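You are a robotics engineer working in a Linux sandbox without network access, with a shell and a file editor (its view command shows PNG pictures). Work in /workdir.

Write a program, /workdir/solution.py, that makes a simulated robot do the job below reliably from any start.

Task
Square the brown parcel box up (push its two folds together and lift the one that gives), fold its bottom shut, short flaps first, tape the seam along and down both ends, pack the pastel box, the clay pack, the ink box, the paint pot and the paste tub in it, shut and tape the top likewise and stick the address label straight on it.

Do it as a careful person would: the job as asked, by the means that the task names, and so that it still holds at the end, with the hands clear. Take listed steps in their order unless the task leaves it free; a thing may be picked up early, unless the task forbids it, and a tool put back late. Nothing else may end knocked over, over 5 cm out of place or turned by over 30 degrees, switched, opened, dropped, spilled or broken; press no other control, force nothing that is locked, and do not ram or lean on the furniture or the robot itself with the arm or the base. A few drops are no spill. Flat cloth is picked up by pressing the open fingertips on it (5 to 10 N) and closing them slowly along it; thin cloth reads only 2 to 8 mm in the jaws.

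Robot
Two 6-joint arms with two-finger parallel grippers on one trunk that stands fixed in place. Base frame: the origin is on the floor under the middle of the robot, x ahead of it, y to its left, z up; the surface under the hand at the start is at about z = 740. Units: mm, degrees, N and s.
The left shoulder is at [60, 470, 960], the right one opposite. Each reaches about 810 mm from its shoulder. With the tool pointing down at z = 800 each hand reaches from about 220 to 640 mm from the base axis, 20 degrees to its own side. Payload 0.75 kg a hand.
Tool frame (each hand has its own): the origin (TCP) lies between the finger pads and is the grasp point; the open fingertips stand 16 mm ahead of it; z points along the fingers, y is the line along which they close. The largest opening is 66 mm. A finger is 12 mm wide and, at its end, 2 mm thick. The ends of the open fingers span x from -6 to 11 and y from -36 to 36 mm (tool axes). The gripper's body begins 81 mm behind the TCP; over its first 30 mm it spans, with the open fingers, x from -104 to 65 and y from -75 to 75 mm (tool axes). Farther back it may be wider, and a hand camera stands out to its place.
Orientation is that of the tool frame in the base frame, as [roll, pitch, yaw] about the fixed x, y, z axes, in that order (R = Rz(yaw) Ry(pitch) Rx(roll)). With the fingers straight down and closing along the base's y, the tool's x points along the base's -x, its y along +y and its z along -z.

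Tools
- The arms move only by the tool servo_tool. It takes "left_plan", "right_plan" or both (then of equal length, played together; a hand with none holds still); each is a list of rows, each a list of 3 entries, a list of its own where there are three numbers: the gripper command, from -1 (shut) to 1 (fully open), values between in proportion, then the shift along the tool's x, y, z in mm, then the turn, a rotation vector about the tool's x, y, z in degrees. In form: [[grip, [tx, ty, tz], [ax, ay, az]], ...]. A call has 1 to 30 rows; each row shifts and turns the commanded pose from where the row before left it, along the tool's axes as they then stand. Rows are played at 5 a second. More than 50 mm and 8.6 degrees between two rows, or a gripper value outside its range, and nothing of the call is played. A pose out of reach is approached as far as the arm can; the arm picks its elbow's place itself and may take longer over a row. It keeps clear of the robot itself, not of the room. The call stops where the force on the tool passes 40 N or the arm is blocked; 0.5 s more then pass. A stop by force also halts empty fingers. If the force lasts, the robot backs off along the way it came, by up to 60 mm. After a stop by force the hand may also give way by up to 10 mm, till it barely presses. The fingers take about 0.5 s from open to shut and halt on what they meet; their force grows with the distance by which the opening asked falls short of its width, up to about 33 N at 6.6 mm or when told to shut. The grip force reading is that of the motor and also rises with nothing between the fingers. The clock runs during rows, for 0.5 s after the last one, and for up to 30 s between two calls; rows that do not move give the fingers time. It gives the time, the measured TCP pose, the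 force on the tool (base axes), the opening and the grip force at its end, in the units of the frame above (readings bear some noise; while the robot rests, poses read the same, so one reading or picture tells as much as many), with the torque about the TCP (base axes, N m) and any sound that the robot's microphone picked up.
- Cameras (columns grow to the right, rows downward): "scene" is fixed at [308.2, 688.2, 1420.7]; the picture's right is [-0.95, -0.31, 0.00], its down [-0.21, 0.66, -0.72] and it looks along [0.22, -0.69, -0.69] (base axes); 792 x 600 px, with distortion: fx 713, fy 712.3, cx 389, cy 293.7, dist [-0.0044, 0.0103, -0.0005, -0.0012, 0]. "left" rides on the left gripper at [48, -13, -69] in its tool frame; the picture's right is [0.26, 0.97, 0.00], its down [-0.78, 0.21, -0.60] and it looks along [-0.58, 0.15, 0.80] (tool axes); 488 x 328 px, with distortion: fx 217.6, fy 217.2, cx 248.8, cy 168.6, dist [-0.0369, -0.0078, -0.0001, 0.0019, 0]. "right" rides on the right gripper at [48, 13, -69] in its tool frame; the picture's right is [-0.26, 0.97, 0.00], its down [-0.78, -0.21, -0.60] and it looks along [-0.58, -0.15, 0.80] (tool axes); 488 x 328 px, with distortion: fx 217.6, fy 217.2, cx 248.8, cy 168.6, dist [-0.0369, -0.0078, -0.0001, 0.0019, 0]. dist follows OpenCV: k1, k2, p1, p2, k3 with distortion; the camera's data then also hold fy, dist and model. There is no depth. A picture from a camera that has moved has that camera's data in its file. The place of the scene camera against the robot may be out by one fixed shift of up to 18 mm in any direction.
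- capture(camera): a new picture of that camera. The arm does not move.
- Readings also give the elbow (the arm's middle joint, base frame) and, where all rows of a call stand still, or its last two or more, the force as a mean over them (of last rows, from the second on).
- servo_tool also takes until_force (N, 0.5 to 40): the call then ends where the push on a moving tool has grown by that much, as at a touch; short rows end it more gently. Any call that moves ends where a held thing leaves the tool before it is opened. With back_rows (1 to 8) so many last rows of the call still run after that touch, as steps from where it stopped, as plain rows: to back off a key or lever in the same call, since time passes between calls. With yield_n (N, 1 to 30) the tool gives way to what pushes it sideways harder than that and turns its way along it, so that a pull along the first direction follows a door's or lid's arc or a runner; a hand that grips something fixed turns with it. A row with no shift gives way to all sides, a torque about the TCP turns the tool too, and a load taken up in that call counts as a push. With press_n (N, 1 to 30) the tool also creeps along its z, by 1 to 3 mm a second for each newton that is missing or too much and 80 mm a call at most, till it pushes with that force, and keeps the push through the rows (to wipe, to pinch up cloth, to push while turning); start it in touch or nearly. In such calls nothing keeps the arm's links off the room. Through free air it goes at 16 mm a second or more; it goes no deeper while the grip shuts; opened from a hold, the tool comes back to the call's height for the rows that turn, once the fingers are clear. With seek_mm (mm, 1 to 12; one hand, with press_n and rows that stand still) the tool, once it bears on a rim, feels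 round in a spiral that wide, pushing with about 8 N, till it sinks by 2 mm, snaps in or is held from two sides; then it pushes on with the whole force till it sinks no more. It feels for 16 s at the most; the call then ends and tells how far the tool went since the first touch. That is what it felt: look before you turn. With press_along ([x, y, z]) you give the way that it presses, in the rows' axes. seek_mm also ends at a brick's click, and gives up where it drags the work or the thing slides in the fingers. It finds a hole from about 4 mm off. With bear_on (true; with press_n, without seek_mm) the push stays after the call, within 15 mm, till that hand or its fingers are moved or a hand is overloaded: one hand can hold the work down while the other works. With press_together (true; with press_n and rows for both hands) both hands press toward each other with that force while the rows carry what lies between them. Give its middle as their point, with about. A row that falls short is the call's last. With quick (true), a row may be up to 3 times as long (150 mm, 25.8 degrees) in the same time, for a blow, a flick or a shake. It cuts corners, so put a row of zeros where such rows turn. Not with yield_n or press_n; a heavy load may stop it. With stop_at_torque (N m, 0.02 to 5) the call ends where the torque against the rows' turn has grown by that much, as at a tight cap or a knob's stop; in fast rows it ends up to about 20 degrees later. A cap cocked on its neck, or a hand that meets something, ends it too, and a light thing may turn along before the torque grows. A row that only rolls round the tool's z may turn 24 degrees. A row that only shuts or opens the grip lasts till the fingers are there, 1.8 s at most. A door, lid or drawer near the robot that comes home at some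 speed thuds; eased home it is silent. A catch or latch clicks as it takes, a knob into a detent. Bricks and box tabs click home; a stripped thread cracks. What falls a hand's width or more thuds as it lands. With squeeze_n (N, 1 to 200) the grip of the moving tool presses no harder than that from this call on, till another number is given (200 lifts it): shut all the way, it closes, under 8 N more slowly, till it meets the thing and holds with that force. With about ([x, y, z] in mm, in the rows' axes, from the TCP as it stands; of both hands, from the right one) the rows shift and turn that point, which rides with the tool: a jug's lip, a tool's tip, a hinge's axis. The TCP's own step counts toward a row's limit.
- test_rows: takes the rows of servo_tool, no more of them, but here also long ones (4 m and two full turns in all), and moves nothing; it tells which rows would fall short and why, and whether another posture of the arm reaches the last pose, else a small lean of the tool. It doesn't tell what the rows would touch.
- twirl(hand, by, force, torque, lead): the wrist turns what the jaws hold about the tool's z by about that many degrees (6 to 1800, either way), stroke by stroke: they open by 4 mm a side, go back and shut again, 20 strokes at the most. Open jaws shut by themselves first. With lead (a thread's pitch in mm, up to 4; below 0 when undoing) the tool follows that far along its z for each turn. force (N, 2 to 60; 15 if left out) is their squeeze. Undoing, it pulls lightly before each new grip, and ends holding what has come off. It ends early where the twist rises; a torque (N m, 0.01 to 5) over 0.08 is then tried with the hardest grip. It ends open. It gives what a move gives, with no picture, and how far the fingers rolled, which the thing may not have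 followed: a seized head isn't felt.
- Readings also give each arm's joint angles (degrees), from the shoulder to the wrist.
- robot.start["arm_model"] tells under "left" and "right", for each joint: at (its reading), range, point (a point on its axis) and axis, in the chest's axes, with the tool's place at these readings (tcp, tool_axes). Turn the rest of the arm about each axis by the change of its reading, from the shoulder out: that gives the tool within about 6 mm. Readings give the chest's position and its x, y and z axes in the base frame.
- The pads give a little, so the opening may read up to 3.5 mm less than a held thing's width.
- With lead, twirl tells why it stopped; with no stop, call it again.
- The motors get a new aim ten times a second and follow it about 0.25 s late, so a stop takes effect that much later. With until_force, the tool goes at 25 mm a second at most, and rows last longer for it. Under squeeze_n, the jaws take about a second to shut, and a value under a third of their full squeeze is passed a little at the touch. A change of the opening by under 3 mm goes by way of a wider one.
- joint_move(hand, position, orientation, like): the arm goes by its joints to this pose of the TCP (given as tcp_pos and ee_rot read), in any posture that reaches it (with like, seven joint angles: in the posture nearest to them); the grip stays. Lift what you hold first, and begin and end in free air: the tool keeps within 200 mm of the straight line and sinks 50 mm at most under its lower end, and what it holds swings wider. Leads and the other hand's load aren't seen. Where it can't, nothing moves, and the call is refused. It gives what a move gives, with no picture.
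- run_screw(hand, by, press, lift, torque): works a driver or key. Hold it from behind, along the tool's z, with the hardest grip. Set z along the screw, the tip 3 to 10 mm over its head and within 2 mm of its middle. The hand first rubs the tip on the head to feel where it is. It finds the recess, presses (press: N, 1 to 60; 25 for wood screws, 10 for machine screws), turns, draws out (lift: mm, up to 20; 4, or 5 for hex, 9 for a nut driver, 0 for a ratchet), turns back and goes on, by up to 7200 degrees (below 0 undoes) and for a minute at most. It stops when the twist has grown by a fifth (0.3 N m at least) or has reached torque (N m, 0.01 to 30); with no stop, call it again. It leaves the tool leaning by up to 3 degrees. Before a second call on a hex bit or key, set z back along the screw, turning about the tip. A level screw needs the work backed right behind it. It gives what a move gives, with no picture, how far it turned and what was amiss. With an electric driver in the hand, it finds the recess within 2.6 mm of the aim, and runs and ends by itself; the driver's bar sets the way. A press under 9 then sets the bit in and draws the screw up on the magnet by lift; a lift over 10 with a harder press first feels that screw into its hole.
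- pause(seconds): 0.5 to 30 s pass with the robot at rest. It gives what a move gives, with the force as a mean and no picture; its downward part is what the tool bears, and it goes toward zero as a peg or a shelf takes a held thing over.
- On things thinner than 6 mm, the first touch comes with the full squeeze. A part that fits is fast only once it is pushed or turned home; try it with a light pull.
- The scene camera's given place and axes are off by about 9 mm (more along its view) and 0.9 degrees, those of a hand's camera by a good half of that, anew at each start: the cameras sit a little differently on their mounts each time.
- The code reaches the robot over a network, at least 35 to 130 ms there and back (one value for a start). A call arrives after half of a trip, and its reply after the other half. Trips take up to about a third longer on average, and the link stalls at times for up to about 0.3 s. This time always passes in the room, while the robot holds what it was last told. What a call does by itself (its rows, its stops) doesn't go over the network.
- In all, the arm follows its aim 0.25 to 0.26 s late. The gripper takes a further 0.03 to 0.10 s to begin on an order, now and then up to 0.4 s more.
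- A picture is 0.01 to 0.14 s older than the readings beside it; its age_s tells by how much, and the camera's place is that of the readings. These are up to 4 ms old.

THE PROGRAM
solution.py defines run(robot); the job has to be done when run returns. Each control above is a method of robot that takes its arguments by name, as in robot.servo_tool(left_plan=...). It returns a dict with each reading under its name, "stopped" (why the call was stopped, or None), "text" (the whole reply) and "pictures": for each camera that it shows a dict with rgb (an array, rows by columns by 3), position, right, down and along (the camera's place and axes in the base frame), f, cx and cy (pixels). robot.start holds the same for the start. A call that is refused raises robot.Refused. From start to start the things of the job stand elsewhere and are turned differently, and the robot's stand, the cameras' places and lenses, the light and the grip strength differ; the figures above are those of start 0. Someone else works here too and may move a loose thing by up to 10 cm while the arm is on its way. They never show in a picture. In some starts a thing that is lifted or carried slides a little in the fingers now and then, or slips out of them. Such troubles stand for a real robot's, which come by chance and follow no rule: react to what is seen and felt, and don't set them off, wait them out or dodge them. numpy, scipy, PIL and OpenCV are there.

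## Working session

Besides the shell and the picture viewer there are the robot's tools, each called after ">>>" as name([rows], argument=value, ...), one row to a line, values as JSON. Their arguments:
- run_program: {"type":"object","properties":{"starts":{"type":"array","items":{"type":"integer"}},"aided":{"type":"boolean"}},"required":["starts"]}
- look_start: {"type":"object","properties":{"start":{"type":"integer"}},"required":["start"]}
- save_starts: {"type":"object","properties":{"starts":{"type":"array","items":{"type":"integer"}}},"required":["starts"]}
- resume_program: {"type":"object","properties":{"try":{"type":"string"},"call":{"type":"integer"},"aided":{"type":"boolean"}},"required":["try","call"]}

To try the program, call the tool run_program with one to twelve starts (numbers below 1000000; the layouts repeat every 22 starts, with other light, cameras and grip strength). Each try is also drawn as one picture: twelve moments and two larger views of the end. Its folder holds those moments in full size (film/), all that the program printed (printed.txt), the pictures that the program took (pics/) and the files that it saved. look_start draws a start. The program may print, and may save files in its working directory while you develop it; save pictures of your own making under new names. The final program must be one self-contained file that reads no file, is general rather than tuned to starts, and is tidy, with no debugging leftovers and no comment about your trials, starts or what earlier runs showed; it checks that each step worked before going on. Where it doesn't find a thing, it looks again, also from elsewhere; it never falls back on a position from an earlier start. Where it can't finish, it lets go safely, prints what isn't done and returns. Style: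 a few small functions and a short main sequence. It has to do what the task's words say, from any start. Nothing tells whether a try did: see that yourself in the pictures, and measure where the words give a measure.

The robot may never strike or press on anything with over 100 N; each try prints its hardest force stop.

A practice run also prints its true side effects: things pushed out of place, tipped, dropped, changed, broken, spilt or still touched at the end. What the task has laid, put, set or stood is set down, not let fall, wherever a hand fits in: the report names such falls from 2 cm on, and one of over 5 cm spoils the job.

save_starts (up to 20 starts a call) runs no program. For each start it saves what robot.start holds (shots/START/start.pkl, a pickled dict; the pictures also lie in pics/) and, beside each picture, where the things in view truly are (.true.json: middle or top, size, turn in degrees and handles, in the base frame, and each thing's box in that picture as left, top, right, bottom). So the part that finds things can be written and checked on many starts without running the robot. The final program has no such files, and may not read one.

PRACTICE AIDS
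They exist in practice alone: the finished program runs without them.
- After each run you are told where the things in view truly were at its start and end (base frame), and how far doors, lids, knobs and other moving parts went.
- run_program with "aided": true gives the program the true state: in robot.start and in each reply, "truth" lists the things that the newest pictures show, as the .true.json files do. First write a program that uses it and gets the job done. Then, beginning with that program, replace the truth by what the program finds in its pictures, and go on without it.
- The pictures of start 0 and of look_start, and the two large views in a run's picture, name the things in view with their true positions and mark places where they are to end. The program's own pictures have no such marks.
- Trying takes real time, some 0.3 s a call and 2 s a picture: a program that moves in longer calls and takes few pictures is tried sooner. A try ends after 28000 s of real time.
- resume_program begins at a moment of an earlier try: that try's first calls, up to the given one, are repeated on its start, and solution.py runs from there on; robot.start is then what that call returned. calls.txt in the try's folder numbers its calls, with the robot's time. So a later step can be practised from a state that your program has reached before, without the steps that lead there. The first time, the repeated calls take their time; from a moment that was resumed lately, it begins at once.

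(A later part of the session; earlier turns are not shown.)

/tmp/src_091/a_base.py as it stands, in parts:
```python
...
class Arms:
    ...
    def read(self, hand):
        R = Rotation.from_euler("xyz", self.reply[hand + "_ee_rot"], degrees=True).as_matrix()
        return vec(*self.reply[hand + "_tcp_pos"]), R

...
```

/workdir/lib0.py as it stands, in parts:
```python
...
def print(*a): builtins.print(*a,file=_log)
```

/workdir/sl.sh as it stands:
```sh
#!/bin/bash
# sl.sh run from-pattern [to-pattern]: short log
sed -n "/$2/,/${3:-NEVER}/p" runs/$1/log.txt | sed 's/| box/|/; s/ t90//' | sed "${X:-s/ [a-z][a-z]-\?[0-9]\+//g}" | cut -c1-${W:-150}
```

```bash
cd /workdir; for n in 51 45; do echo == $n; X='s/zz//' W=190 ./sl.sh 092_start$n '== fold_bottom' | head -22; done; for n in 53 58; do echo == $n; tail -12 runs/092_start$n/log.txt | cut -c1-230; done
```

```text
== 51
== fold_bottom #114 real 409
#115 fold_short_flaps:9 t221 l:[269 -4 1044] e[1 -1 -3] F[-1 5 0] w0 r:[516 -171 1023] e[0 -2 1] F[-7 -2 -3] w0 |[463 -32 866] y145 lw81
#116 fold_short_flaps:10 t222 l:[296 -16 953] e[4 2 -4] F[0 0 2] w0 r:[512 -163 958] e[0 0 1] F[0 0 2] w0 |[463 -32 866] y145 lw81
#117 fold_short_flaps:11 t227 l:[356 -61 895] e[4 0 11] F[-1 0 16] w0 r:[455 -121 881] e[3 -2 -2] F[0 2 5] w0 |[453 -32 867] y143 lb122 lw88 rb112
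#118 fold_short_flaps:12 t228 r:[448 -133 987] e[3 1 0] F[1 1 -2] w0 l:[346 -53 892] e[0 3 -2] F[2 -5 0] w0 |[435 -24 878] y143 t93 lb63 lw87 rb113
#119 fold_long_flaps:18 t230 r:[410 -110 974] e[2 0 2] F[-3 -4 -2] w66 |[435 -24 878] y143 t93 lb63 lw87 rb113
#120 fold_long_flaps:19 t231 r:[409 -110 971] e[1 -1 -1] F[-2 -2 0] w66 |[435 -24 878] y143 t93 lb63 lw87 rb113
#121 fold_long_flaps:20 t234 r:[399 -103 883] e[3 -3 -1] F[0 0 5] w66 |[427 -20 867] y142 lb122 lw89 rb110
#122 fold_long_flaps:23 t236 l:[238 23 1006] e[1 1 -3] F[1 -5 -1] w0 |[426 -19 866] y142 lb122 lw89 rb65
#123 fold_long_flaps:24 t237 l:[339 63 979] e[2 2 0] F[2 -1 2] w53 |[426 -19 866] y142 lb122 lw89 rb65
#124 fold_long_flaps:25 t238 l:[389 27 955] e[-1 4 2] F[-1 3 1] w53 |[426 -19 866] y142 lb122 lw89 rb65
#125 pinch_flap:1 t239 l:[389 24 955] e[-1 1 2] F[-3 3 2] w3 |[430 -15 866] y140 lb123 lw92 rb65
#126 fold_long_flaps:27 t243 l:[365 -11 954] e[-4 -5 15] F[-4 12 23] w16 |[415 -30 866] y152 fb13 ft-10 lb122 lw87 rb66
#127 fold_long_flaps:28 t244 r:[399 -98 895] e[3 1 1] F[1 1 -3] w4 |[414 -32 866] y152 fb13 ft-10 lb122 lw87 rb67
#128 fold_long_flaps:29 t246 r:[403 -110 1019] e[3 1 2] F[-1 0 -4] w4 |[414 -32 866] y152 fb14 ft-11 lb122 lw87 rb67
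#129 fold_long_flaps:30 t248 l:[368 -7 953] e[1 1 18] F[-7 18 27] w20 r:[357 -175 997] e[4 1 32] F[-12 -12 31] w0 |[417 -26 866] y153 fb14 ft-7 lb122 lw87 rb68
 TEXT [('left_joint angles' [73.4 28.5 0.0 101.3 -97.4 56.5 87.1]) ('right_joint angles' [36.4 6.7 0.0 106.6 39.1 37.0 -37.5])]
#130 fold_long_flaps:32 t251 r:[401 -114 970] e[0 0 0] F[0 0 1] w0 l:[378 -4 955] e[0 0 0] F[-1 -1 2] w15 |[430 -14 868] y160 fb14 lb121 lw87 rb68
EXC Trouble('stopped in row 14 (right hand): the force on the tool passed its limit at 40 N (the readings are from after the stop); the commanded pose is now the measured one') ['fold_bottom
== 45
== fold_bottom #115 real 371
#116 fold_short_flaps:9 t223 l:[269 -3 1042] e[0 1 -5] F[-1 5 -2] w0 r:[514 -176 1023] e[0 0 1] F[-6 -2 -2] w0 |[464 -38 866] y144 lw81
#117 fold_short_flaps:10 t224 l:[296 -17 955] e[2 3 -2] F[0 -1 2] w0 r:[510 -166 959] e[-1 3 2] F[1 1 1] w0 |[464 -38 866] y144 lw81
#118 fold_short_flaps:11 t229 l:[357 -65 894] e[3 1 11] F[-2 1 17] w0 r:[452 -125 880] e[1 -1 -3] F[0 1 4] w0 |[449 -39 866] y142 lb123 lw87 rb112
#119 fold_short_flaps:12 t230 r:[445 -138 989] e[1 1 2] F[0 1 -2] w0 l:[349 -56 890] e[2 5 -4] F[2 -5 0] w0 |[434 -31 878] y142 t93 lb62 lw87 rb114
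#120 fold_long_flaps:18 t232 r:[406 -111 976] e[-2 3 4] F[-4 -4 -1] w66 |[434 -31 878] y142 t93 lb62 lw87 rb114
#121 fold_long_flaps:19 t232 r:[409 -114 972] e[1 0 0] F[-3 -4 -2] w66 |[434 -31 878] y142 t93 lb62 lw87 rb114
#122 fold_long_flaps:20 t236 r:[396 -105 882] e[0 0 -2] F[1 1 5] w66 |[431 -29 869] y140 t91 lb123 lw88 rb112
#123 fold_long_flaps:23 t238 l:[239 23 1006] e[-1 2 -3] F[1 -5 0] w0 |[433 -29 866] y139 lb121 lw88 rb66
#124 fold_long_flaps:24 t239 l:[345 62 979] e[5 5 0] F[-1 0 2] w52 |[433 -29 866] y139 lb121 lw88 rb66
#125 fold_long_flaps:25 t240 l:[397 23 952] e[5 5 -1] F[-3 3 1] w52 |[433 -29 866] y139 lb121 lw88 rb66
#126 pinch_flap:1 t242 l:[393 18 953] e[2 0 0] F[-3 3 1] w3 |[437 -24 866] y137 lb121 lw91 rb66
#127 fold_long_flaps:27 t245 l:[367 -11 952] e[-3 -1 14] F[-5 15 24] w14 |[423 -33 867] y151 t91 bt10 fb14 lb121 lw87 rb67
#128 fold_long_flaps:28 t246 r:[395 -101 895] e[0 3 1] F[1 2 -3] w4 |[416 -39 869] y152 t92 fb14 ft-9 lb121 lw87 rb68
#129 fold_long_flaps:29 t248 r:[401 -115 1020] e[1 0 3] F[1 1 -3] w4 |[415 -39 869] y152 t92 fb14 ft-9 lb121 lw87 rb68
#130 fold_long_flaps:30 t250 l:[368 -13 952] e[-1 -1 17] F[-3 7 27] w16 r:[360 -174 998] e[9 5 33] F[-3 -6 27] w0 |[424 -30 867] y154 t91 fb15 ft-4 lb120 rb69 rw87
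 TEXT [('left_joint angles' [72.5 29.2 0.0 99.8 -99.5 56.7 84.7]) ('right_joint angles' [34.3 0.5 0.0 110.4 35.1 35.4 -34.9])]
#131 fold_long_flaps:32 t252 r:[410 -146 996] e[0 0 0] F[1 2 1] w0 l:[390 6 952] e[0 0 0] F[1 -2 3] w11 |[447 -1 867] y163 fb15 ft5 lb120 lw87 rb69
EXC Trouble('stopped in row 11 (right hand): the force on the tool passed its limit at 44 N (the readings are from after the stop); the commanded pose is now the measured one') ['fold_bottom
== 53
 #475 left hand out of reach approached as far as the arm can: row 15 (row 15: the arm would meet the robot's body; short by 8.0 mm and 4.0 degrees)
 WARN tape_shows:6 {'left stand': (-30 1)}
 #478 left hand out of reach approached as far as the arm can: row 2 (row 2: the arm would meet the robot's body; short by 7.0 mm and 3.0 degrees)
 WARN tape_shows:6 {'left stand': (-30 1)}
 #480 left hand out of reach approached as far as the arm can: row 1 (row 1: the arm would meet the robot's body; short by 8.0 mm and 6.0 degrees)
 TEXT [('left_joint angles' [50.7 8.5 0.0 135.2 15.6 40.8 18.8]) ('right_joint angles' [10.3 20.0 0.0 108.8 90.4 70.7 40.4])]
#481 tape_shows:6 t888 l:[196 244 796] e[0 0 0] F[0 1 1] w66 r:[446 -180 981] e[0 0 -2] F[1 0 2] w66 | box[446 12 787] y-31 t90 bb90 bt90 ft90 lt90 lw88 rt90
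 TEXT [('left_joint angles' [50.7 8.5 0.0 135.2 15.6 40.8 18.8]) ('right_joint angles' [10.3 20.0 0.0 108.8 90.4 70.7 40.4])]
#481 tape_shows:6 t888 l:[196 244 796] e[0 0 0] F[0 1 1] w66 r:[446 -180 981] e[0 0 -2] F[1 0 2] w66 | box[446 12 787] y-31 t90 bb90 bt90 ft90 lt90 lw88 rt90
 TEXT [('left_joint angles' [50.7 8.5 0.0 135.2 15.6 40.8 18.8]) ('right_joint angles' [10.3 20.0 0.0 108.8 90.4 70.7 40.4])]
#481 tape_shows:6 t888 l:[196 244 796] e[0 0 0] F[0 1 1] w66 r:[446 -180 981] e[0 0 -2] F[1 0 2] w66 | box[446 12 787] y-31 t90 bb90 bt90 ft90 lt90 lw88 rt90
EXC Trouble('a hand fell short') ['tape_top:1378' 'tape_seam:1348' 'tape_shows:1320' 'go:330' 'move:283' 'play:84' 'play:302' 'play:84']
== 58
 WARN tape_shows:6 {'left stand': (-21 0)}
#723 tape_shows:6 t1347 l:[337 299 821] e[-1 8 -8] F[0 0 1] w66 r:[498 -166 954] e[0 0 -7] F[-6 0 1] w66 | box[447 7 787] y-31 t90 bb90 bt90 ft90 lt90 rt90 rw89
#723 tape_shows:6 t1347 l:[337 299 821] e[-1 8 -8] F[0 0 1] w66 r:[498 -166 954] e[0 0 -7] F[-6 0 1] w66 | box[447 7 787] y-31 t90 bb90 bt90 ft90 lt90 rt90 rw89
 WARN tape_shows:6 {'left stand': (-12 13)}
 #724 left hand out of reach approached as far as the arm can: row 11 (row 11: the arm would meet the robot's body; short by 7.0 mm and 3.0 degrees)
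 WARN tape_shows:6 {'left stand': (-12 2)}
 #727 left hand out of reach approached as far as the arm can: row 2 (row 2: the arm would meet the robot's body; short by 19.0 mm and 7.0 degrees)
 TEXT [('left_joint angles' [64.8 15.3 0.0 140.4 -145.0 51.3 6.8]) ('right_joint angles' [8.7 55.4 0.0 62.1 72.7 92.4 48.5])]
#729 tape_shows:6 t1354 l:[323 112 890] e[1 0 0] F[1 0 5] w66 r:[524 -185 891] e[-1 -1 -4] F[0 1 2] w66 | box[447 7 787] y-31 t90 bt90 ft90 lb90 lt90 lw89 rt90
 TEXT [('left_joint angles' [64.8 15.3 0.0 140.4 -145.0 51.3 6.8]) ('right_joint angles' [8.7 55.4 0.0 62.1 72.7 92.4 48.5])]
#729 tape_shows:6 t1354 l:[323 112 890] e[1 0 0] F[1 0 5] w66 r:[524 -185 891] e[-1 -1 -4] F[0 1 2] w66 | box[447 7 787] y-31 t90 bt90 ft90 lb90 lt90 lw89 rt90
EXC Trouble('a hand fell short') ['tape_top:1378' 'tape_seam:1348' 'tape_shows:1320' 'go:330' 'move:283' 'play:84' 'play:302' 'play:84']
```

```bash
cd /workdir; for n in 092_start48 092_start54 092_start47 092_start61 091_start44 091_start46; do echo == $n; X='s/zz//' W=190 ./sl.sh $n '== fold_bottom' '== tape_bottom' | egrep 'short_flaps:(10|11|12)|long_flaps:(20|25|27|30|32|38)|pinch|fit' | sed 's/ t[0-9]* / /; s/fold_//; s/_flaps//'; done
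```

```text
== 092_start48
#115 short:10 l:[294 -16 955] e[1 2 -2] F[0 0 1] w0 r:[513 -163 959] e[0 1 2] F[2 0 1] w0 |[465 -33 866] y145 lw81
#116 short:11 l:[356 -64 897] e[3 -1 13] F[-2 2 18] w0 r:[454 -124 881] e[2 -4 -2] F[-1 2 5] w0 |[449 -35 866] y144 lb122 lw88 rb111
#117 short:12 r:[446 -135 988] e[0 0 1] F[0 1 -3] w0 l:[348 -54 892] e[1 4 -2] F[2 -5 1] w0 |[434 -24 879] y144 t93 lb62 lw87 rb114
#121 long:20 r:[396 -103 882] e[-1 -1 -2] F[0 0 6] w66 |[431 -23 869] y141 t91 lb122 lw88 rb112
#124 long:25 l:[395 23 955] e[4 2 2] F[-2 3 2] w53 |[433 -23 866] y141 lb119 lw88 rb82
#125 pinch_flap:1 l:[392 20 955] e[1 -2 2] F[-2 4 1] w4 |[436 -19 866] y138 lb120 lw91 rb80
#126 long:27 l:[370 -8 945] e[1 -1 6] F[2 4 16] w4 |[434 -22 866] y142 bb-6 bt3 fb40 lb120 lw87 rb83
#129 long:30 l:[369 -9 938] e[1 0 3] F[1 0 17] w2 r:[353 -178 965] e[1 0 1] F[0 0 3] w0 |[437 -18 867] y142 fb53 lb107 lw87 rb86
#130 long:32 r:[406 -119 936] e[-3 7 25] F[-10 -7 26] w0 l:[382 4 933] e[14 12 -2] F[-1 11 16] w3 |[451 0 864] y144 bb63 fb58 lb88 lw89 rb89
#135 long:38 l:[382 -60 918] e[10 6 10] F[0 5 17] w50 |[441 -6 866] y147 bb90 bt-3 fb90 lb90 lw89 rb90
 fit model #137 left ok q0.71 n48 s21 x[407.1 -86.4 -33.1] err[13. -9.9 -0.1] 0.1s
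== 092_start54
#118 short:10 l:[303 -15 956] e[3 1 -1] F[-1 -1 1] w0 r:[518 -167 958] e[3 -1 1] F[1 0 1] w0 |[470 -36 866] y143 lw81
#119 short:11 l:[364 -63 898] e[5 -1 15] F[0 0 16] w0 r:[461 -124 882] e[5 -3 -1] F[1 2 6] w0 |[461 -37 866] y141 lb120 lw88 rb112
#120 short:12 r:[451 -135 987] e[1 1 0] F[1 0 -3] w0 l:[357 -54 897] e[4 3 3] F[2 -4 4] w0 |[456 -33 868] y139 lb61 lw87 rb114
#123 long:20 r:[404 -104 882] e[3 -2 -2] F[0 1 4] w66 |[455 -32 867] y139 lb114 lw88 rb114
#126 long:25 l:[401 24 952] e[3 3 -1] F[-1 4 1] w53 |[452 -30 866] y139 lb114 lw88 rb97
#127 pinch_flap:1 l:[399 21 952] e[1 0 -1] F[-3 4 1] w3 |[453 -28 866] y138 lb114 lw88 rb95
#128 long:27 l:[378 -5 938] e[1 1 0] F[-2 9 15] w2 |[453 -30 866] y139 fb50 lb115 lw88 rb95
#131 long:30 l:[376 -8 935] e[1 1 0] F[0 2 16] w2 r:[358 -175 965] e[3 1 1] F[1 0 2] w0 |[452 -31 866] y139 fb55 lb89 lw88 rb86
#132 long:32 r:[406 -120 917] e[-7 7 7] F[-10 -6 16] w0 l:[386 0 933] e[10 8 -2] F[0 8 16] w3 |[463 -20 866] y141 bb90 fb58 lb90 lw88 rb90
#137 long:38 l:[389 -58 917] e[12 7 9] F[-1 7 17] w50 |[462 -16 866] y142 bb90 bt-3 fb90 lb90 lw89 rb90
 fit model #139 left ok q0.84 n50 s29 x[411.2 -84.5 -37.8] err[3.8 -1.2 0.2] 0.1s
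== 092_start47
#117 short:10 l:[294 -19 957] e[0 2 0] F[0 -1 2] w0 r:[515 -163 958] e[1 3 1] F[0 0 2] w0 |[463 -40 866] y144 lw81
#118 short:11 l:[356 -67 898] e[1 -2 15] F[0 0 18] w0 r:[456 -124 880] e[3 -2 -3] F[0 1 5] w0 |[451 -38 866] y143 lb123 lw88 rb112
#119 short:12 r:[447 -133 987] e[0 3 0] F[0 0 -2] w0 l:[349 -58 897] e[1 2 3] F[3 -6 3] w0 |[446 -33 868] y142 lb63 lw87 rb114
#122 long:20 r:[400 -105 881] e[2 -2 -3] F[1 0 4] w66 |[444 -32 866] y142 lb117 lw88 rb113
#125 long:25 l:[392 23 950] e[0 3 -3] F[-2 2 0] w53 |[441 -31 866] y142 lb118 lw88 rb94
#126 pinch_flap:1 l:[391 20 949] e[0 0 -3] F[-2 5 2] w2 |[443 -29 866] y141 lb119 lw88 rb92
#127 long:27 l:[372 -6 937] e[1 3 -1] F[-1 9 14] w2 |[441 -32 866] y141 bt3 fb50 lb119 lw88 rb92
#130 long:30 l:[371 -9 935] e[2 2 0] F[2 1 16] w2 r:[354 -178 964] e[0 1 0] F[0 0 2] w0 |[442 -33 867] y142 fb54 lb89 lw88 rb86
#131 long:32 r:[405 -122 918] e[-6 6 8] F[-10 -6 17] w0 l:[380 -2 933] e[11 9 -2] F[0 9 17] w3 |[452 -21 866] y145 bb90 fb57 lb90 lw89 rb90
#136 long:38 l:[385 -60 919] e[12 8 10] F[-2 8 17] w50 |[450 -17 866] y146 bb90 bt-3 fb90 lb90 lw89 rb90
 fit model #138 left ok q0.83 n49 s28 x[406.3 -84.7 -33.6] err[4.9 2.4 0.4] 0.1s
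== 092_start61
#166 short:10 l:[298 -16 960] e[1 0 3] F[0 0 2] w0 r:[517 -171 957] e[3 -5 0] F[0 0 1] w0 |[466 -36 866] y143 lw81
#167 short:11 l:[359 -64 896] e[3 -3 13] F[0 -1 14] w0 r:[460 -130 882] e[6 -9 -1] F[1 2 6] w0 |[460 -36 866] y142 lb124 lw88 rb111
#168 short:12 r:[452 -138 986] e[5 -3 -1] F[1 1 -3] w0 l:[356 -55 896] e[6 1 2] F[3 -6 2] w0 |[459 -33 867] y141 lb63 lw87 rb112
#172 long:20 r:[400 -105 882] e[1 -4 -2] F[0 0 4] w66 |[458 -32 866] y141 lb114 lw88 rb112
#175 long:25 l:[400 22 959] e[5 0 6] F[-3 3 0] w53 |[458 -32 866] y141 lb114 lw88 rb104
#176 pinch_flap:1 l:[399 19 959] e[4 -3 6] F[-2 2 1] w3 |[458 -32 866] y141 lb114 lw88 rb104
#177 long:27 l:[374 -10 942] e[1 -4 3] F[4 2 14] w3 |[457 -31 866] y141 fb50 lb114 lw88 rb104
#180 long:30 l:[373 -10 938] e[1 -2 3] F[1 0 15] w3 r:[356 -178 963] e[3 -2 -1] F[0 0 2] w0 |[458 -29 867] y141 fb55 lb97 lw88 rb86
#181 long:32 r:[405 -120 920] e[-5 6 10] F[-10 -3 17] w0 l:[385 -2 934] e[13 6 -1] F[4 3 13] w4 |[473 -4 866] y152 bb90 fb58 lb90 lw89 rb90
#186 long:38 l:[384 -60 915] e[9 5 7] F[-2 6 15] w50 |[469 0 866] y152 bb90 fb90 lb90 lw91 rb90
 fit model #188 left ok q0.66 n51 s19 x[410.9 -68.2 -29.8] err[-18.9 7.6 -1.8] 0.0s
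== 091_start44
#98 short:10 l:[304 10 958] e[0 -1 1] F[0 -2 1] w0 r:[517 -144 958] e[1 1 1] F[1 0 2] w0 |[473 -12 866] y141 lw81
#99 short:11 l:[364 -39 896] e[2 -3 12] F[-2 2 16] w0 r:[460 -102 881] e[2 -4 -2] F[-1 0 5] w0 |[462 -12 866] y141 lb121 lw87 rb112
#100 short:12 r:[452 -111 988] e[2 1 1] F[1 2 -3] w0 l:[360 -29 895] e[4 2 1] F[2 -5 1] w0 |[459 -8 867] y139 lb61 lw87 rb113
#103 long:20 r:[404 -79 881] e[1 -2 -3] F[0 0 4] w66 |[458 -6 866] y139 lb113 lw88 rb113
#106 long:25 l:[404 47 953] e[1 1 0] F[-2 3 1] w53 |[456 -5 866] y139 lb114 lw88 rb100
#107 pinch_flap:1 l:[404 45 952] e[1 -1 -1] F[-3 2 1] w3 |[456 -4 866] y139 lb114 lw88 rb100
#108 long:27 l:[384 20 938] e[3 1 -1] F[-2 9 14] w3 |[456 -5 866] y139 fb50 lb114 lw88 rb100
#111 long:30 l:[382 17 936] e[3 1 1] F[2 0 15] w2 r:[355 -151 965] e[0 -1 1] F[1 0 2] w0 |[456 -6 866] y140 fb54 lb89 lw88 rb86
#112 long:32 r:[406 -94 918] e[-8 8 7] F[-9 -5 14] w0 l:[390 24 933] e[11 7 -2] F[0 7 15] w3 |[464 4 866] y141 bb90 fb57 lb90 lw89 rb90
#117 long:38 l:[393 -33 917] e[13 7 9] F[0 7 16] w50 |[464 7 866] y142 bb90 bt-3 fb90 lb90 lw89 rb90
== 091_start46
#115 short:10 l:[307 12 957] e[3 0 0] F[-1 -1 1] w0 r:[520 -138 959] e[1 3 2] F[1 0 2] w0 |[472 -12 866] y142 lw82
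#116 short:11 l:[369 -35 896] e[5 -1 13] F[-1 4 17] w0 r:[462 -98 881] e[2 -2 -2] F[0 0 4] w0 |[463 -12 866] y140 lb122 lw88 rb112
#117 short:12 r:[452 -109 990] e[-1 1 3] F[0 0 -2] w0 l:[362 -25 895] e[5 5 1] F[2 -5 2] w0 |[458 -9 867] y138 lb62 lw88 rb114
#120 long:20 r:[407 -77 882] e[3 -2 -2] F[2 1 3] w66 |[457 -8 866] y138 lb115 lw88 rb113
#123 long:25 l:[406 49 955] e[2 1 2] F[-2 2 0] w53 |[455 -7 866] y139 lb116 lw88 rb100
#124 pinch_flap:1 l:[404 45 955] e[1 -3 2] F[-4 4 1] w3 |[456 -6 866] y138 lb116 lw88 rb99
#125 long:27 l:[382 19 939] e[0 -1 1] F[-2 7 14] w2 |[456 -6 866] y138 fb50 lb116 lw88 rb99
#128 long:30 l:[382 18 936] e[3 0 1] F[1 -1 15] w3 r:[357 -150 967] e[-1 -1 3] F[1 0 2] w0 |[459 -3 867] y140 fb55 lb89 lw88 rb86
#129 long:32 r:[406 -93 919] e[-10 7 8] F[-8 -5 15] w0 l:[391 26 933] e[11 7 -2] F[2 4 13] w3 |[468 7 866] y141 bb90 fb58 lb90 lw89 rb90
#134 long:38 l:[394 -30 917] e[12 8 9] F[-1 6 17] w50 |[467 11 866] y142 bb90 bt-3 fb90 lb90 lw89 rb90
```

```bash
cd /workdir; cat > t13.py <<'E'
import sys,re,glob,numpy as np
# box drift (in box axes) during folding
for d in sys.argv[1:]:
    L=open(f'{d}/log.txt').read()
    for name in('fold_bottom','fold_top'):
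        m=re.search(f'== {name}.*?(== tape|EXC)',L,re.S)
        if not m: continue
        o=[];b0=None
        for l in m[0].split('\n'):
            k=re.search(r'(short_flaps:(9|11|12)|long_flaps:(20|27|32|38)|pinch_flap:1) ',l);b=re.search(r'box\[(-?\d+) (-?\d+) (\d+)\] y(-?\d+) t(\d+)',l)
            if k and b:
                x,y,z,yaw,t=map(int,b.groups());a=np.radians(yaw);c=np.array([x,y])+81.7*np.array([np.sin(a),-np.cos(a)])*(-1 if name=='fold_bottom' else 1)
                if b0 is None: b0=c;y0=yaw;a0=np.radians((yaw+90)%180-90);continue
                dd=c-b0;o.append(f'{dd@[np.cos(a0),np.sin(a0)]:4.0f}{dd@[-np.sin(a0),np.cos(a0)]:4.0f}{yaw-y0:3d}')
                if 'flaps:27' in l: w=re.search(r' w(\d+)',l)[1];F=re.search(r'F\[[^\]]*\]',l)[0]
        print(d[5:],name[5:8],' |'.join(o),'w',w,F)
E
python3 t13.py runs/092_start* runs/091_start* | sort -k2,2 -s | cut -c1-170
```

```text
092_start45 bot  -14 -10 -2 | -31 -12 -2 | -38 -12 -4 | -40  -4 -7 | -26 -19  7 |  -9  24 19 w 14 F[-5 15 24]
092_start47 bot  -12  -5 -1 | -21  -4 -2 | -23  -5 -2 | -27  -3 -3 | -27  -6 -3 | -19   9  1 | -21  11  2 w 2 F[-1 9 14]
092_start48 bot  -13 -11 -1 | -32 -10 -1 | -39 -11 -4 | -42  -5 -7 | -36  -9 -3 | -32  19 -1 | -32   8  2 w 4 F[2 4 16]
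092_start51 bot  -11  -6 -2 | -30  -9 -2 | -41 -11 -3 | -44  -5 -5 | -31 -25  7 | -16  -1 15 w 16 F[-4 12 23]
092_start52 bot  -14  -6  0 | -19  -4 -1 | -21  -5 -1 | -25  -2 -3 | -24  -3 -3 | -18  14 -1 | -19  16  0 w 2 F[-2 10 14]
092_start53 bot   -9  -9  0 | -16  -8 -1 | -17  -9 -1 | -22  -4 -3 | -22  -6 -3 | -18   8 -1 | -19   9 -1 w 2 F[0 7 14]
092_start54 bot   -9  -6 -2 | -19  -6 -4 | -20  -6 -4 | -26  -4 -5 | -23  -5 -4 | -18   9 -2 | -20  11 -1 w 2 F[-2 9 15]
092_start58 bot  -10  -5 -2 | -19  -5 -3 | -20  -5 -3 | -25  -3 -5 | -22  -6 -4 | -15  10  0 | -17  12  0 w 3 F[-2 9 15]
092_start61 bot   -6  -4 -1 | -10  -2 -2 | -12  -2 -2 | -12  -2 -2 | -13  -1 -2 |  -1  31  9 |  -6  32  9 w 3 F[4 2 14]
092_start62 bot   -8  -7 -1 | -17  -8 -3 | -20  -9 -4 | -22  -7 -5 | -22  -8 -4 | -14  10  1 | -15  12  1 w 3 F[-1 8 13]
092_start64 bot  -10  -3 -2 | -21  -4 -3 | -23  -4 -3 | -32  -1 -4 | -30  -3 -3 | -24  21  0 | -27  16  0 w 2 F[-2 7 14]
091_start44 bot   -9  -7  0 | -16  -6 -2 | -18  -5 -2 | -21  -4 -2 | -20  -5 -2 | -17   7  0 | -18   9  1 w 3 F[-2 9 14]
091_start46 bot  -10  -5 -2 | -19  -6 -4 | -20  -6 -4 | -22  -5 -4 | -22  -5 -4 | -16  13 -1 | -18  15  0 w 2 F[-2 7 14]
091_start48 bot  -13 -11 -1 | -30 -10 -1 | -34 -10 -3 | -35  -4 -6 | -34  -6 -6 | -27  17 -2 | -29  10  2 w 3 F[-3 8 16]
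091_start49 bot   -9  -6 -1 | -18  -3 -2 | -21  -3 -2 | -26  -0 -3 | -24  -4 -3 | -19   9 -1 | -20  10  0 w 2 F[-3 10 14]
091_start51 bot  -14  -6  0 | -32  -8 -1 | -39  -9 -3 | -40  -6 -4 | -37 -10 -2 | -29  11  3 | -31  12  5 w 3 F[1 4 11]
091_start53 bot   -9  -8 -2 | -16  -6 -3 | -18  -7 -3 | -23  -4 -5 | -23  -5 -4 | -19   5 -2 | -20   6 -2 w 2 F[0 4 13]
091_start54 bot   -8  -4 -1 | -16  -6 -3 | -19  -4 -3 | -24  -3 -4 | -22  -4 -3 | -17  11 -1 | -20  12  0 w 3 F[-2 9 14]
091_start56 bot  -10  -7  0 | -20  -6 -3 | -22  -6 -3 | -24  -6 -2 | -23  -8 -2 | -18   9  0 | -19  11  2 w 3 F[-4 10 14]
091_start58 bot  -13  -7 -2 | -22  -7 -4 | -23  -7 -4 | -28  -4 -5 | -27  -5 -5 | -21  10 -1 | -22  12  0 w 3 F[-3 9 14]
091_start59 bot   -9  -6 -1 | -21  -5 -3 | -21  -6 -3 | -21  -6 -3 | -22  -7 -3 | -15   8  0 | -16   9  1 w 3 F[-3 8 14]
091_start61 bot   -8  -4 -1 | -18  -5 -3 | -19  -6 -3 | -21  -4 -4 | -21  -5 -4 | -14  13  0 | -15  15  0 w 3 F[-1 8 13]
091_start64 bot  -10  -2 -2 | -21  -3 -3 | -22  -5 -3 | -25  -3 -4 | -25  -4 -4 | -19  16 -1 | -20  17  0 w 2 F[-4 10 15]
092_start47 top   -3  -2 -1 |  -9  -3 -2 | -10  -2 -2 | -10  -2 -2 | -10  -2 -2 |  -6  -4 -1 |  -6  -3 -1 w 3 F[-8 19 20]
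092_start48 top   -6  -3 -2 |  -8  -5 -3 |  -8  -5 -3 |  -8  -5 -3 |  -8  -5 -3 |  -7  -5 -3 |  -6  -3 -2 w 3 F[-5 12 19]
092_start52 top    1  -1  0 |  -5  -2 -1 |  -5  -2 -1 |  -5  -1 -1 |  -5  -1 -1 |  -2  -2  0 |  -1   0  0 w 3 F[-7 16 19]
092_start53 top   -1  -1 -1 |  -7  -4 -3 |  -8  -4 -3 |  -8  -4 -3 |  -8  -4 -3 |  -5  -1 -1 |  -5   2 -1 w 3 F[-3 12 18]
092_start54 top    1  -2  0 |  -7  -3 -2 |  -7  -3 -2 |  -7  -3 -2 |  -7  -3 -2 |  -5  -4 -2 |  -3  -2 -1 w 3 F[-5 16 18]
092_start58 top    1  -2  0 |  -9  -2 -2 |  -9  -2 -2 |  -9  -2 -2 |  -9  -2 -2 |  -4   1  0 |  -3   2  1 w 3 F[-5 14 18]
092_start62 top    1  -2  0 |  -7  -6 -3 |  -7  -6 -3 |  -7  -6 -3 |  -7  -6 -3 |  -4  -2 -1 |  -3   1  0 w 3 F[1 4 16]
092_start64 top    1  -1  0 |  -5  -1 -1 |  -7  -1 -1 |  -7  -1 -1 |  -7  -1 -1 |  -5  -1 -1 |  -4   1 -1 w 3 F[-6 14 17]
091_start44 top    0   0  0 |  -8  -3 -3 |  -9  -4 -3 |  -9  -4 -3 |  -9  -4 -3 |  -6  -4 -2 |  -6  -4 -2 w 3 F[-7 14 17]
091_start46 top    1  -1  0 |  -4  -4 -2 |  -4  -3 -2 |  -4  -3 -2 |  -4  -3 -2 |  -4  -3 -2 |  -2  -1 -1 w 3 F[-2 9 17]
091_start49 top    2  -1  0 |  -4  -3 -1 |  -4  -3 -1 |  -4  -3 -1 |  -4  -3 -1 |  -4  -4 -1 |  -1  -2  0 w 3 F[-4 12 18]
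091_start54 top    1  -1  0 | -10  -2 -2 | -10  -2 -2 | -10  -2 -2 | -10  -2 -2 |  -8  -2 -2 |  -6  -2 -1 w 3 F[-4 14 18]
091_start56 top   -1  -1 -1 |  -8  -4 -3 |  -8  -3 -3 |  -8  -3 -3 |  -8  -3 -3 |  -5  -5 -2 |  -3  -2 -1 w 3 F[-7 18 19]
091_start58 top   -2  -1 -1 |  -7  -3 -2 |  -7  -3 -2 |  -7  -3 -2 |  -7  -3 -2 |  -7  -3 -2 |  -6  -2 -1 w 3 F[1 7 16]
091_start59 top   -1  -1  0 |  -5  -5 -3 |  -5  -5 -3 |  -5  -5 -3 |  -5  -5 -3 |  -3  -6 -3 |  -3  -5 -3 w 3 F[-6 14 17]
```

```bash
cd /workdir; W=170 ./sl.sh 092_start61 '== tape_bottom' | grep -v WARN | sed -n '12,100p' | cut -c1-170 | awk '!/TEXT/ || !s++' | head -80
```

```text
#200 take_gun:14 t391 r:[386 -511 750] e[1 0 2] F[2 1 0] w22
#201 take_gun:18 t395 r:[451 -534 930] e[-10 -2 -6] F[-5 2 -5] w22
#202 take_gun:19 t397 r:[410 -522 996] e[-8 -1 -9] F[5 -1 -3] w22
#203 run_tape:3 t401 F[-9 -3 -10] w22 RO[168 -61 64] ld[0 0 0] gun[220 -59 199] foot43 t89
#204 run_tape:6 t403 F[-8 -4 -7] w22 RO[149 -2 24] ld[0 0 0] gun[197 0 162] foot8 t89
 fit orange #205 left ok q0.52 n26 s8 x[47.8 2.8 -0.1] err[-22. 78.6 27.9] 0.0s
#206 run_tape:6 t404 F[12 6 1] w22 RO[148 -1 18] ld[-3 1 0] gun[196 3 158] foot4
 fit orange #207 left ok q0.53 n26 s8 x[47.7 3.2 -0.4] err[-22.1 78.9 27.6] 0.0s
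#208 up_the_far_end:2 t405 F[0 0 -2] w22 RO[146 3 -43] ld[-5 2 4] gun[209 5 92] foot-67
#209 up_the_far_end:3 t406 F[13 2 -2] w22 RO[143 -6 -49] ld[-7 0 2] gun[204 -2 87] foot-71
#210 up_the_far_end:4 t408 F[13 2 -2] w22 l:[379 -63 916] e[5 2 8] F[4 -8 15] w50 RO[138 -4 -49] ld[-13 3 3] gun[196 0 88] foot-67
#211 up_the_far_end:7 t410 F[-7 -5 -8] w22 RO[128 8 -36] ld[0 2 5] gun[200 10 96] foot-61 t91
 #212 heard: rip
#212 up_the_far_end:7 t411 F[15 2 -1] w23 RO[120 4 -44] ld[0 -3 -1] gun[196 6 88] foot-68 t91
#213 up_the_far_end:7 t413 F[9 -1 -6] w23 RO[119 -2 -37] ld[0 -6 -2] gun[194 0 96] foot-59 t91
 #214 heard: rip
#214 up_the_far_end:7 t414 F[-4 -6 -7] w24 RO[118 2 -18] ld[0 -5 0] gun[192 2 116] foot-39 t91
 #215 heard: rip
#215 up_the_far_end:7 t415 F[-1 -5 -7] w24 RO[118 -1 -11] ld[0 -6 -3] gun[192 2 122] foot-32 t91
#216 up_the_far_end:11 t416 F[-4 -6 -9] w24 RO[106 0 -2] ld[0 -5 -3] gun[180 1 131] foot-23 t91
#217 up_the_far_end:12 t418 F[-9 -3 -9] w22 RO[107 -5 19] ld[0 -5 -4] gun[172 -3 152] foot-7
 #218 heard: rip
#218 up_the_far_end:14 t420 F[10 4 5] w22 l:[380 -61 915] e[6 4 7] F[4 -2 12] w50 RO[102 0 13] ld[0 2 0] gun[161 2 147] foot-11 t89
#219 on_the_flaps:2 t422 F[8 5 8] w22 RO[101 -4 12] ld[0 4 0] gun[153 1 150] foot-5 t88
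 #220 heard: rip
#220 on_the_flaps:2 t424 F[6 3 8] w22 RO[83 -5 12] ld[-6 7 0] gun[123 1 154] foot-4 t88
 #221 heard: rip
#221 on_the_flaps:2 t426 F[6 2 8] w22 RO[55 0 12] ld[-13 10 0] gun[90 6 155] foot-5 t88
#222 along_the_seam:7 t430 l:[423 -16 958] e[1 1 3] F[-7 5 -1] w33 RO[52 1 12] ld[-17 9 0] gun[88 7 155] foot-4 t88
#223 along_the_seam:8 t432 l:[424 -16 922] e[3 2 3] F[4 -5 19] w31 RO[51 1 12] ld[-17 9 0] gun[87 7 155] foot-4 t88
 #224 heard: rip
#224 on_the_flaps:2 t434 F[5 4 7] w22 RO[17 5 12] ld[-17 9 0] gun[40 11 157] foot-5 t88
 #225 heard: rip
#225 on_the_flaps:2 t436 F[6 3 7] w22 RO[-15 3 12] ld[-19 7 0] gun[8 10 157] foot-5 t88
 #226 heard: rip
#226 on_the_flaps:2 t438 F[4 4 7] w22 RO[-46 3 11] ld[-20 5 0] gun[-24 10 157] foot-5 t88
 #227 heard: rip
#227 on_the_flaps:2 t440 F[2 2 6] w22 RO[-73 2 11] ld[-20 3 0] gun[-50 9 157] foot-5 t89
 #228 heard: rip
#228 on_the_flaps:2 t441 F[2 1 5] w22 RO[-96 0 11] ld[-20 2 0] gun[-74 7 157] foot-5 t89
#229 along_the_seam:10 t444 F[-2 -5 -7] w22 RO[-130 1 -2] ld[-20 2 0] gun[-116 11 145] foot-19 t88
#230 down_the_near_end:3 t451 F[1 -7 -5] w22 RO[-117 11 1] ld[0 0 0] gun[-212 15 114] foot-25
#231 down_the_near_end:3 t452 F[1 -7 -5] w22 RO[-117 12 8] ld[0 0 0] gun[-223 16 113] foot-18
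#232 down_the_near_end:5 t454 F[1 -6 -4] w22 RO[-118 11 -3] ld[0 0 0] gun[-237 16 88] foot-28
#233 down_the_near_end:5 t455 F[0 1 -2] w22 RO[-124 6 -9] ld[-5 -7 -7] gun[-242 10 82] foot-35
#234 down_the_near_end:6 t456 F[-2 10 -6] w22 l:[424 -15 922] e[4 3 3] F[2 -2 19] w31 RO[-117 0 -17] ld[-8 -10 -11] gun[-236 6 73] foot-43
#235 down_the_near_end:8 t457 F[-4 10 -6] w24 RO[-98 -1 -16] ld[0 -10 -10] gun[-223 -6 66] foot-65 t93
#236 down_the_near_end:8 t458 F[-5 11 -7] w25 RO[-92 0 -17] ld[0 -10 -12] gun[-219 -9 64] foot-70 t94
#237 down_the_near_end:8 t460 F[-5 2 -1] w25 RO[-90 2 -23] ld[0 -9 -14] gun[-220 -10 57] foot-78 t95
#238 down_the_near_end:8 t462 F[-5 3 -1] w25 RO[-90 1 -40] ld[0 -10 -18] gun[-219 -11 40] foot-94 t95
 #239 heard: snap
#239 cut_off:4 t464 F[-3 9 -7] w25 RO[-83 0 -46] ld[0 -11 -20] gun[-197 -11 53] foot-94
#240 cut_off:4 t465 F[-4 10 -6] w25 RO[-82 0 -46] ld[0 -11 -17] gun[-183 -12 67] foot-89 t88
#241 cut_off:4 t466 F[-4 10 -4] w25 RO[-83 0 -41] ld[0 -11 -14] gun[-171 -13 81] foot-80 t86
#242 cut_off:8 t470 F[0 4 -5] w23 l:[425 -15 922] e[4 3 3] F[1 -1 20] w31 RO[-154 9 -26] ld[0 0 0] gun[-183 13 116] foot-50 t89
#243 cut_off:9 t473 F[1 1 -7] w22 l:[332 269 991] e[5 -1 3] F[5 -2 1] w33 RO[7 -147 63] ld[0 0 0] gun[53 -145 202] foot44 t88
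#244 return_gun:2 t477 F[5 0 -4] w22 RO[360 -387 -20] ld[0 0 0] gun[246 -366 62] foot-49 t33
#245 return_gun:3 t478 F[1 -1 -2] w22 RO[372 -382 -116] ld[0 0 0] gun[258 -362 -37] foot-145 t32
#246 return_gun:5 t482 r:[373 -506 752] e[-7 3 1] F[2 0 1] w22
#247 return_gun:6 t483 r:[374 -506 752] e[-6 3 1] F[1 0 2] w66
#248 return_gun:8 t485 r:[348 -500 953] e[-3 1 3] F[0 -1 -3] w66
#249 look:2 t491 l:[371 102 1051] e[3 0 2] F[1 0 2] w66 r:[364 -262 1017] e[3 2 2] F[0 0 1] w66
#250 look:2 t493 l:[374 83 1054] e[3 -1 2] F[1 -1 1] w66 r:[375 -232 1053] e[4 1 2] F[0 1 2] w66
 fit UPTURNED_BOX #252 left ok q0.73 n156 s75 x[424.2 -61.4 -29.7] err[-3.2 3.1 0.3] 0.1s
 fit UPTURNED_BOX #253 right ok q0.81 n130 s72 x[423.5 -63.5 -29.9] err[-3.9 1. 0.1] 0.1s
#254 tape_shows:6 t497 l:[300 65 982] e[4 0 5] F[0 -2 3] w66 r:[557 -199 978] e[7 -8 1] F[-7 0 0] w66 |[467 7 866] y150
 NOTE tape [61. 61. 60. 59. 58. 56. 59. 57. 58. 57. 59. 1. 18.] [[] [56]]
#258 hold_seam:3 t504 l:[376 -39 1004] e[-5 -1 -2] F[-3 8 -2] w66 |[467 7 866] y150
#259 hold_seam:4 t507 l:[386 -46 915] e[-3 -3 5] F[-1 0 20] w50 |[466 6 866] y150
#260 look:2 t512 r:[393 -492 961] e[-5 3 -1] F[4 -1 1] w66 |[466 6 866] y150
 fit GUN #262 right ok q0.70 n35 s17 x[428.8 -501.4 -18.4] err[-8.2 0.6 -0.4] 0.2s
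#263 take_gun:4 t520 r:[369 -493 929] e[-4 0 -1] F[-2 0 -1] w66 |[466 6 866] y150
#264 take_gun:4 t523 r:[357 -496 919] e[-3 1 0] F[-3 0 -1] w66 |[466 6 866] y150
#265 take_gun:5 t525 r:[363 -498 859] e[-2 0 0] F[-5 0 0] w66 |[466 6 866] y150
#266 take_gun:6 t526 r:[364 -497 859] e[0 0 0] F[-2 -1 0] w66 |[466 6 866] y150
 fit GUN #267 right ok q0.66 n30 s14 x[427.5 -501.1 -18.5] err[-9.5 0.9 -0.5] 0.1s
#268 take_gun:12 t529 r:[376 -502 748] e[-3 1 0] F[-2 0 2] w66 |[466 6 866] y150
#269 take_gun:13 t530 r:[380 -503 747] e[0 0 -1] F[-3 1 1] w66 |[466 6 866] y150
#270 take_gun:14 t530 r:[380 -504 747] e[1 -1 -1] F[-4 0 0] w22 |[466 6 866] y150
#271 take_gun:18 t534 r:[450 -532 930] e[-5 -4 -6] F[-4 2 -5] w22 |[466 6 866] y150
```

```bash
cd /workdir; W=170 ./sl.sh 092_start64 '== tape_top' | grep -v WARN | cut -c1-170 | awk '!/TEXT/ || !s++' | head -70; grep -h NOTE runs/092_start*/log.txt | cut -c1-150
```

```text
== tape_top #404 real 1234
#405 look:2 t748 r:[469 -333 964] e[2 2 2] F[6 1 1] w66 |[447 10 787] y-32
 fit GUN #407 right ok q0.71 n35 s18 x[508.3 -336.4 3.9] err[-1.7 -0.4 0.9] 0.1s
#408 take_gun:4 t751 r:[445 -356 919] e[2 2 0] F[-4 -1 -1] w66 |[447 10 787] y-32
#409 take_gun:5 t752 r:[448 -356 860] e[1 2 1] F[-4 -1 -1] w66 |[447 10 787] y-32
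#410 take_gun:6 t753 r:[448 -357 860] e[1 0 1] F[-3 -1 0] w66 |[447 10 787] y-32
 fit GUN #411 right ok q0.69 n30 s15 x[508.3 -334.2 3.9] err[-1.7 1.8 0.9] 0.1s
#412 take_gun:12 t756 r:[465 -349 748] e[0 5 0] F[-3 -1 2] w66 |[447 10 787] y-32
#413 take_gun:13 t757 r:[467 -353 749] e[2 1 1] F[4 2 -3] w66 |[447 10 787] y-32
#414 take_gun:13 t758 r:[464 -354 749] e[-1 0 0] F[4 2 -2] w66 |[447 10 787] y-32
#415 take_gun:14 t760 r:[465 -355 749] e[0 -1 1] F[3 1 -1] w22 |[447 10 787] y-32
#416 take_gun:18 t764 r:[541 -347 931] e[-3 2 -5] F[-7 -2 -5] w22 |[447 10 787] y-32
#417 take_gun:19 t766 r:[499 -353 998] e[-1 -1 -7] F[6 2 -4] w22 |[447 10 787] y-32
#418 run_tape:3 t770 F[-6 -2 -7] w22 RO[156 -58 65] ld[0 0 0] gun[212 -61 203] foot46 t89
#419 run_tape:6 t772 F[-6 -3 -6] w22 RO[135 1 23] ld[0 0 0] gun[185 -2 162] foot7 t89
 fit orange #420 left ok q0.48 n28 s8 x[47.5 -3.2 -0.3] err[4.5 55.6 31.7] 0.1s
#421 run_tape:6 t773 F[9 5 -1] w22 RO[140 0 21] ld[1 0 1] gun[191 -1 156] foot2
 fit orange #422 left ok q0.48 n26 s7 x[47.3 -4.1 -1.2] err[4.3 54.7 30.8] 0.1s
#423 up_the_far_end:2 t775 F[0 1 -2] w22 RO[137 3 -43] ld[1 -1 2] gun[201 0 86] foot-74 t91
#424 up_the_far_end:3 t776 F[10 2 -4] w22 RO[130 -1 -47] ld[2 -2 0] gun[193 -3 82] foot-78 t91
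#425 up_the_far_end:4 t777 F[11 3 -4] w22 l:[381 -34 839] e[11 7 12] F[-4 9 25] w50 RO[129 -3 -47] ld[1 -2 1] gun[191 -6 84] foot-76 t91
 #426 heard: rip
#426 up_the_far_end:7 t778 F[-3 -5 -5] w22 RO[118 1 -39] ld[0 -4 1] gun[189 -4 88] foot-70 t91
#427 up_the_far_end:7 t780 F[12 0 -4] w23 RO[112 0 -43] ld[0 -5 -3] gun[185 -5 85] foot-72 t91
#428 up_the_far_end:7 t781 F[8 -3 -7] w23 RO[109 -3 -37] ld[0 -4 -4] gun[181 -6 91] foot-65 t91
 #429 heard: snap rip
#429 up_the_far_end:7 t782 F[6 -2 -7] w23 RO[109 -3 -23] ld[0 -3 -2] gun[180 -7 105] foot-50 t92
#430 up_the_far_end:7 t784 F[7 -2 -8] w23 RO[109 -1 -13] ld[0 -1 -2] gun[180 -5 116] foot-39 t91
 #431 heard: rip
#431 up_the_far_end:11 t785 F[7 -4 -8] w23 RO[107 -1 -4] ld[0 -1 -1] gun[178 -5 125] foot-30 t91
#432 up_the_far_end:12 t787 F[0 1 -6] w22 RO[92 1 23] ld[0 0 -1] gun[157 -1 150] foot-10
 #433 heard: rip
#433 up_the_far_end:14 t789 F[6 3 4] w22 l:[381 -34 839] e[11 7 12] F[-3 12 25] w50 RO[89 5 19] ld[0 2 0] gun[150 0 148] foot-11
#434 on_the_flaps:2 t790 F[6 3 5] w22 RO[86 -1 19] ld[0 4 0] gun[139 -2 150] foot-6 t89
 #435 heard: rip
#435 on_the_flaps:2 t792 F[6 3 4] w22 RO[69 -3 19] ld[-2 5 0] gun[113 -3 154] foot-2 t89
 #436 heard: rip
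#436 on_the_flaps:2 t794 F[4 2 5] w22 RO[45 0 20] ld[-4 7 0] gun[84 0 156] foot-2 t89
#437 along_the_seam:7 t799 l:[408 1 874] e[2 3 0] F[-4 4 0] w34 RO[43 0 20] ld[-5 7 0] gun[83 0 155] foot-2 t89
#438 along_the_seam:8 t801 l:[409 1 846] e[4 4 8] F[-3 3 27] w32 RO[42 0 20] ld[-5 7 0] gun[82 0 155] foot-2 t89
 #439 heard: rip
#439 on_the_flaps:2 t804 F[4 3 5] w22 RO[9 0 21] ld[-5 7 0] gun[38 0 158] foot-3 t89
 #440 heard: rip
#440 on_the_flaps:2 t805 F[4 3 2] w22 RO[-20 3 21] ld[-4 7 0] gun[7 2 158] foot-3 t89
 #441 heard: rip
#441 on_the_flaps:2 t807 F[3 4 3] w22 RO[-50 1 21] ld[-4 5 0] gun[-22 0 158] foot-3 t89
 #442 heard: rip
#442 on_the_flaps:2 t808 F[3 3 3] w22 RO[-76 -1 21] ld[-4 5 0] gun[-48 -1 159] foot-3 t89
 #443 heard: rip
#443 on_the_flaps:2 t810 F[0 -4 3] w22 RO[-97 2 21] ld[-5 5 0] gun[-70 2 158] foot-3 t89
#444 along_the_seam:10 t813 F[-1 -4 -4] w22 RO[-129 2 16] ld[-6 4 0] gun[-111 2 154] foot-10
#445 down_the_near_end:3 t819 F[1 -6 -3] w22 RO[-132 11 13] ld[0 0 0] gun[-213 5 123] foot-18 t92
#446 down_the_near_end:3 t821 F[1 -7 -3] w22 RO[-135 11 17] ld[0 0 0] gun[-227 5 117] foot-14 t92
#447 down_the_near_end:5 t823 F[3 -7 -3] w22 RO[-136 12 8] ld[0 0 0] gun[-240 5 96] foot-21 t93
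#448 down_the_near_end:5 t824 F[-1 8 -7] w22 RO[-136 5 2] ld[0 -7 -8] gun[-240 -1 89] foot-28 t93
#449 down_the_near_end:6 t825 F[-4 9 -7] w22 l:[409 1 846] e[3 4 8] F[0 -2 24] w32 RO[-135 3 -7] ld[0 -10 -12] gun[-237 -7 82] foot-38 t93
 #450 heard: rip
#450 down_the_near_end:8 t826 F[-2 -5 -3] w22 RO[-134 0 -6] ld[0 -12 -11] gun[-238 -9 80] foot-39 t94
#451 down_the_near_end:8 t827 F[-3 2 -3] w22 RO[-134 0 -6] ld[0 -12 -14] gun[-238 -9 80] foot-39 t94
#452 down_the_near_end:8 t829 F[-3 -5 -2] w22 RO[-133 -2 -20] ld[0 -12 -16] gun[-239 -10 64] foot-53 t93
 #453 heard: rip
#453 down_the_near_end:8 t830 F[-3 -4 -2] w22 RO[-133 2 -30] ld[0 -11 -17] gun[-240 -7 54] foot-64 t93
 #454 heard: snap rip
#454 cut_off:4 t832 F[-4 11 -6] w22 RO[-131 1 -33] ld[0 -12 -19] gun[-220 -9 69] foot-68 t93
#455 cut_off:4 t833 F[-4 9 -6] w22 RO[-128 1 -32] ld[0 -13 -18] gun[-205 -10 80] foot-67 t92
#456 cut_off:4 t835 F[-4 10 -6] w22 RO[-125 2 -31] ld[0 -14 -17] gun[-190 -10 88] foot-67 t92
#457 cut_off:8 t838 F[0 8 -5] w22 l:[409 0 846] e[4 3 8] F[0 1 26] w33 RO[-169 9 -19] ld[0 0 0] gun[-191 1 116] foot-49 t89
 #458 heard: snap
#458 cut_off:9 t841 F[2 3 -3] w22 l:[326 270 987] e[0 0 0] F[4 -1 0] w33 RO[0 -150 68] ld[0 0 0] gun[47 -153 200] foot44 t89
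#459 return_gun:2 t845 F[-6 -3 -6] w22 RO[363 -147 75] ld[0 0 0] gun[247 -173 146] foot38 t33
 NOTE tape [60. 62. 60. 58. 60. 57. 57. 57. 57. 60. 60. 57. 17.] [[60] [64]]
 NOTE tape [60. 61. 59. 59. 60. 59. 59. 57. 59. 58. 59. 51. 24.] [[88] [88]]
 NOTE tape [58. 58. 59. 58. 58. 59. 59. 57. 58. 57. 61. 62. 23.] [[60] [64]]
 NOTE tape [59. 58. 57. 57. 58. 60. 58. 57. 56. 57. 56. 53. 26.] [[88] [88]]
 NOTE tape [58. 60. 60. 61. 59. 59. 57. 57. 58. 58. 63. 59. 25.] [[60] [64]]
 NOTE tape [58. 61. 60. 59. 62. 61. 59. 57. 57. 56. 59. 47. 26.] [[88] [88]]
 NOTE tape [61. 59. 57. 58. 58. 60. 60. 57. 56. 56. 56. 51. 17.] [[60] [68]]
 NOTE tape [60. 59. 60. 58. 57. 58. 57. 57. 57. 58. 58. 54. 22.] [[60] [64]]
 NOTE tape [56. 59. 57. 56. 57. 58. 58. 55. 56. 56. 56. 48. 21.] [[88] [88]]
 NOTE tape [60. 60. 60. 59. 61. 62. 60. 60. 59. 59. 66. 60. 18.] [[36] [64]]
 NOTE tape [61. 61. 60. 59. 58. 56. 59. 57. 58. 57. 59. 1. 18.] [[] [56]]
 NOTE tape [56. 56. 57. 58. 58. 58. 56. 55. 57. 57. 64. 55. 30.] [[68] [60]]
 NOTE tape [57. 56. 57. 55. 57. 57. 57. 54. 56. 56. 55. 52. 25.] [[88] [88]]
 NOTE tape [58. 58. 58. 58. 60. 59. 59. 57. 56. 57. 58. 61. 26.] [[40] [60]]
```

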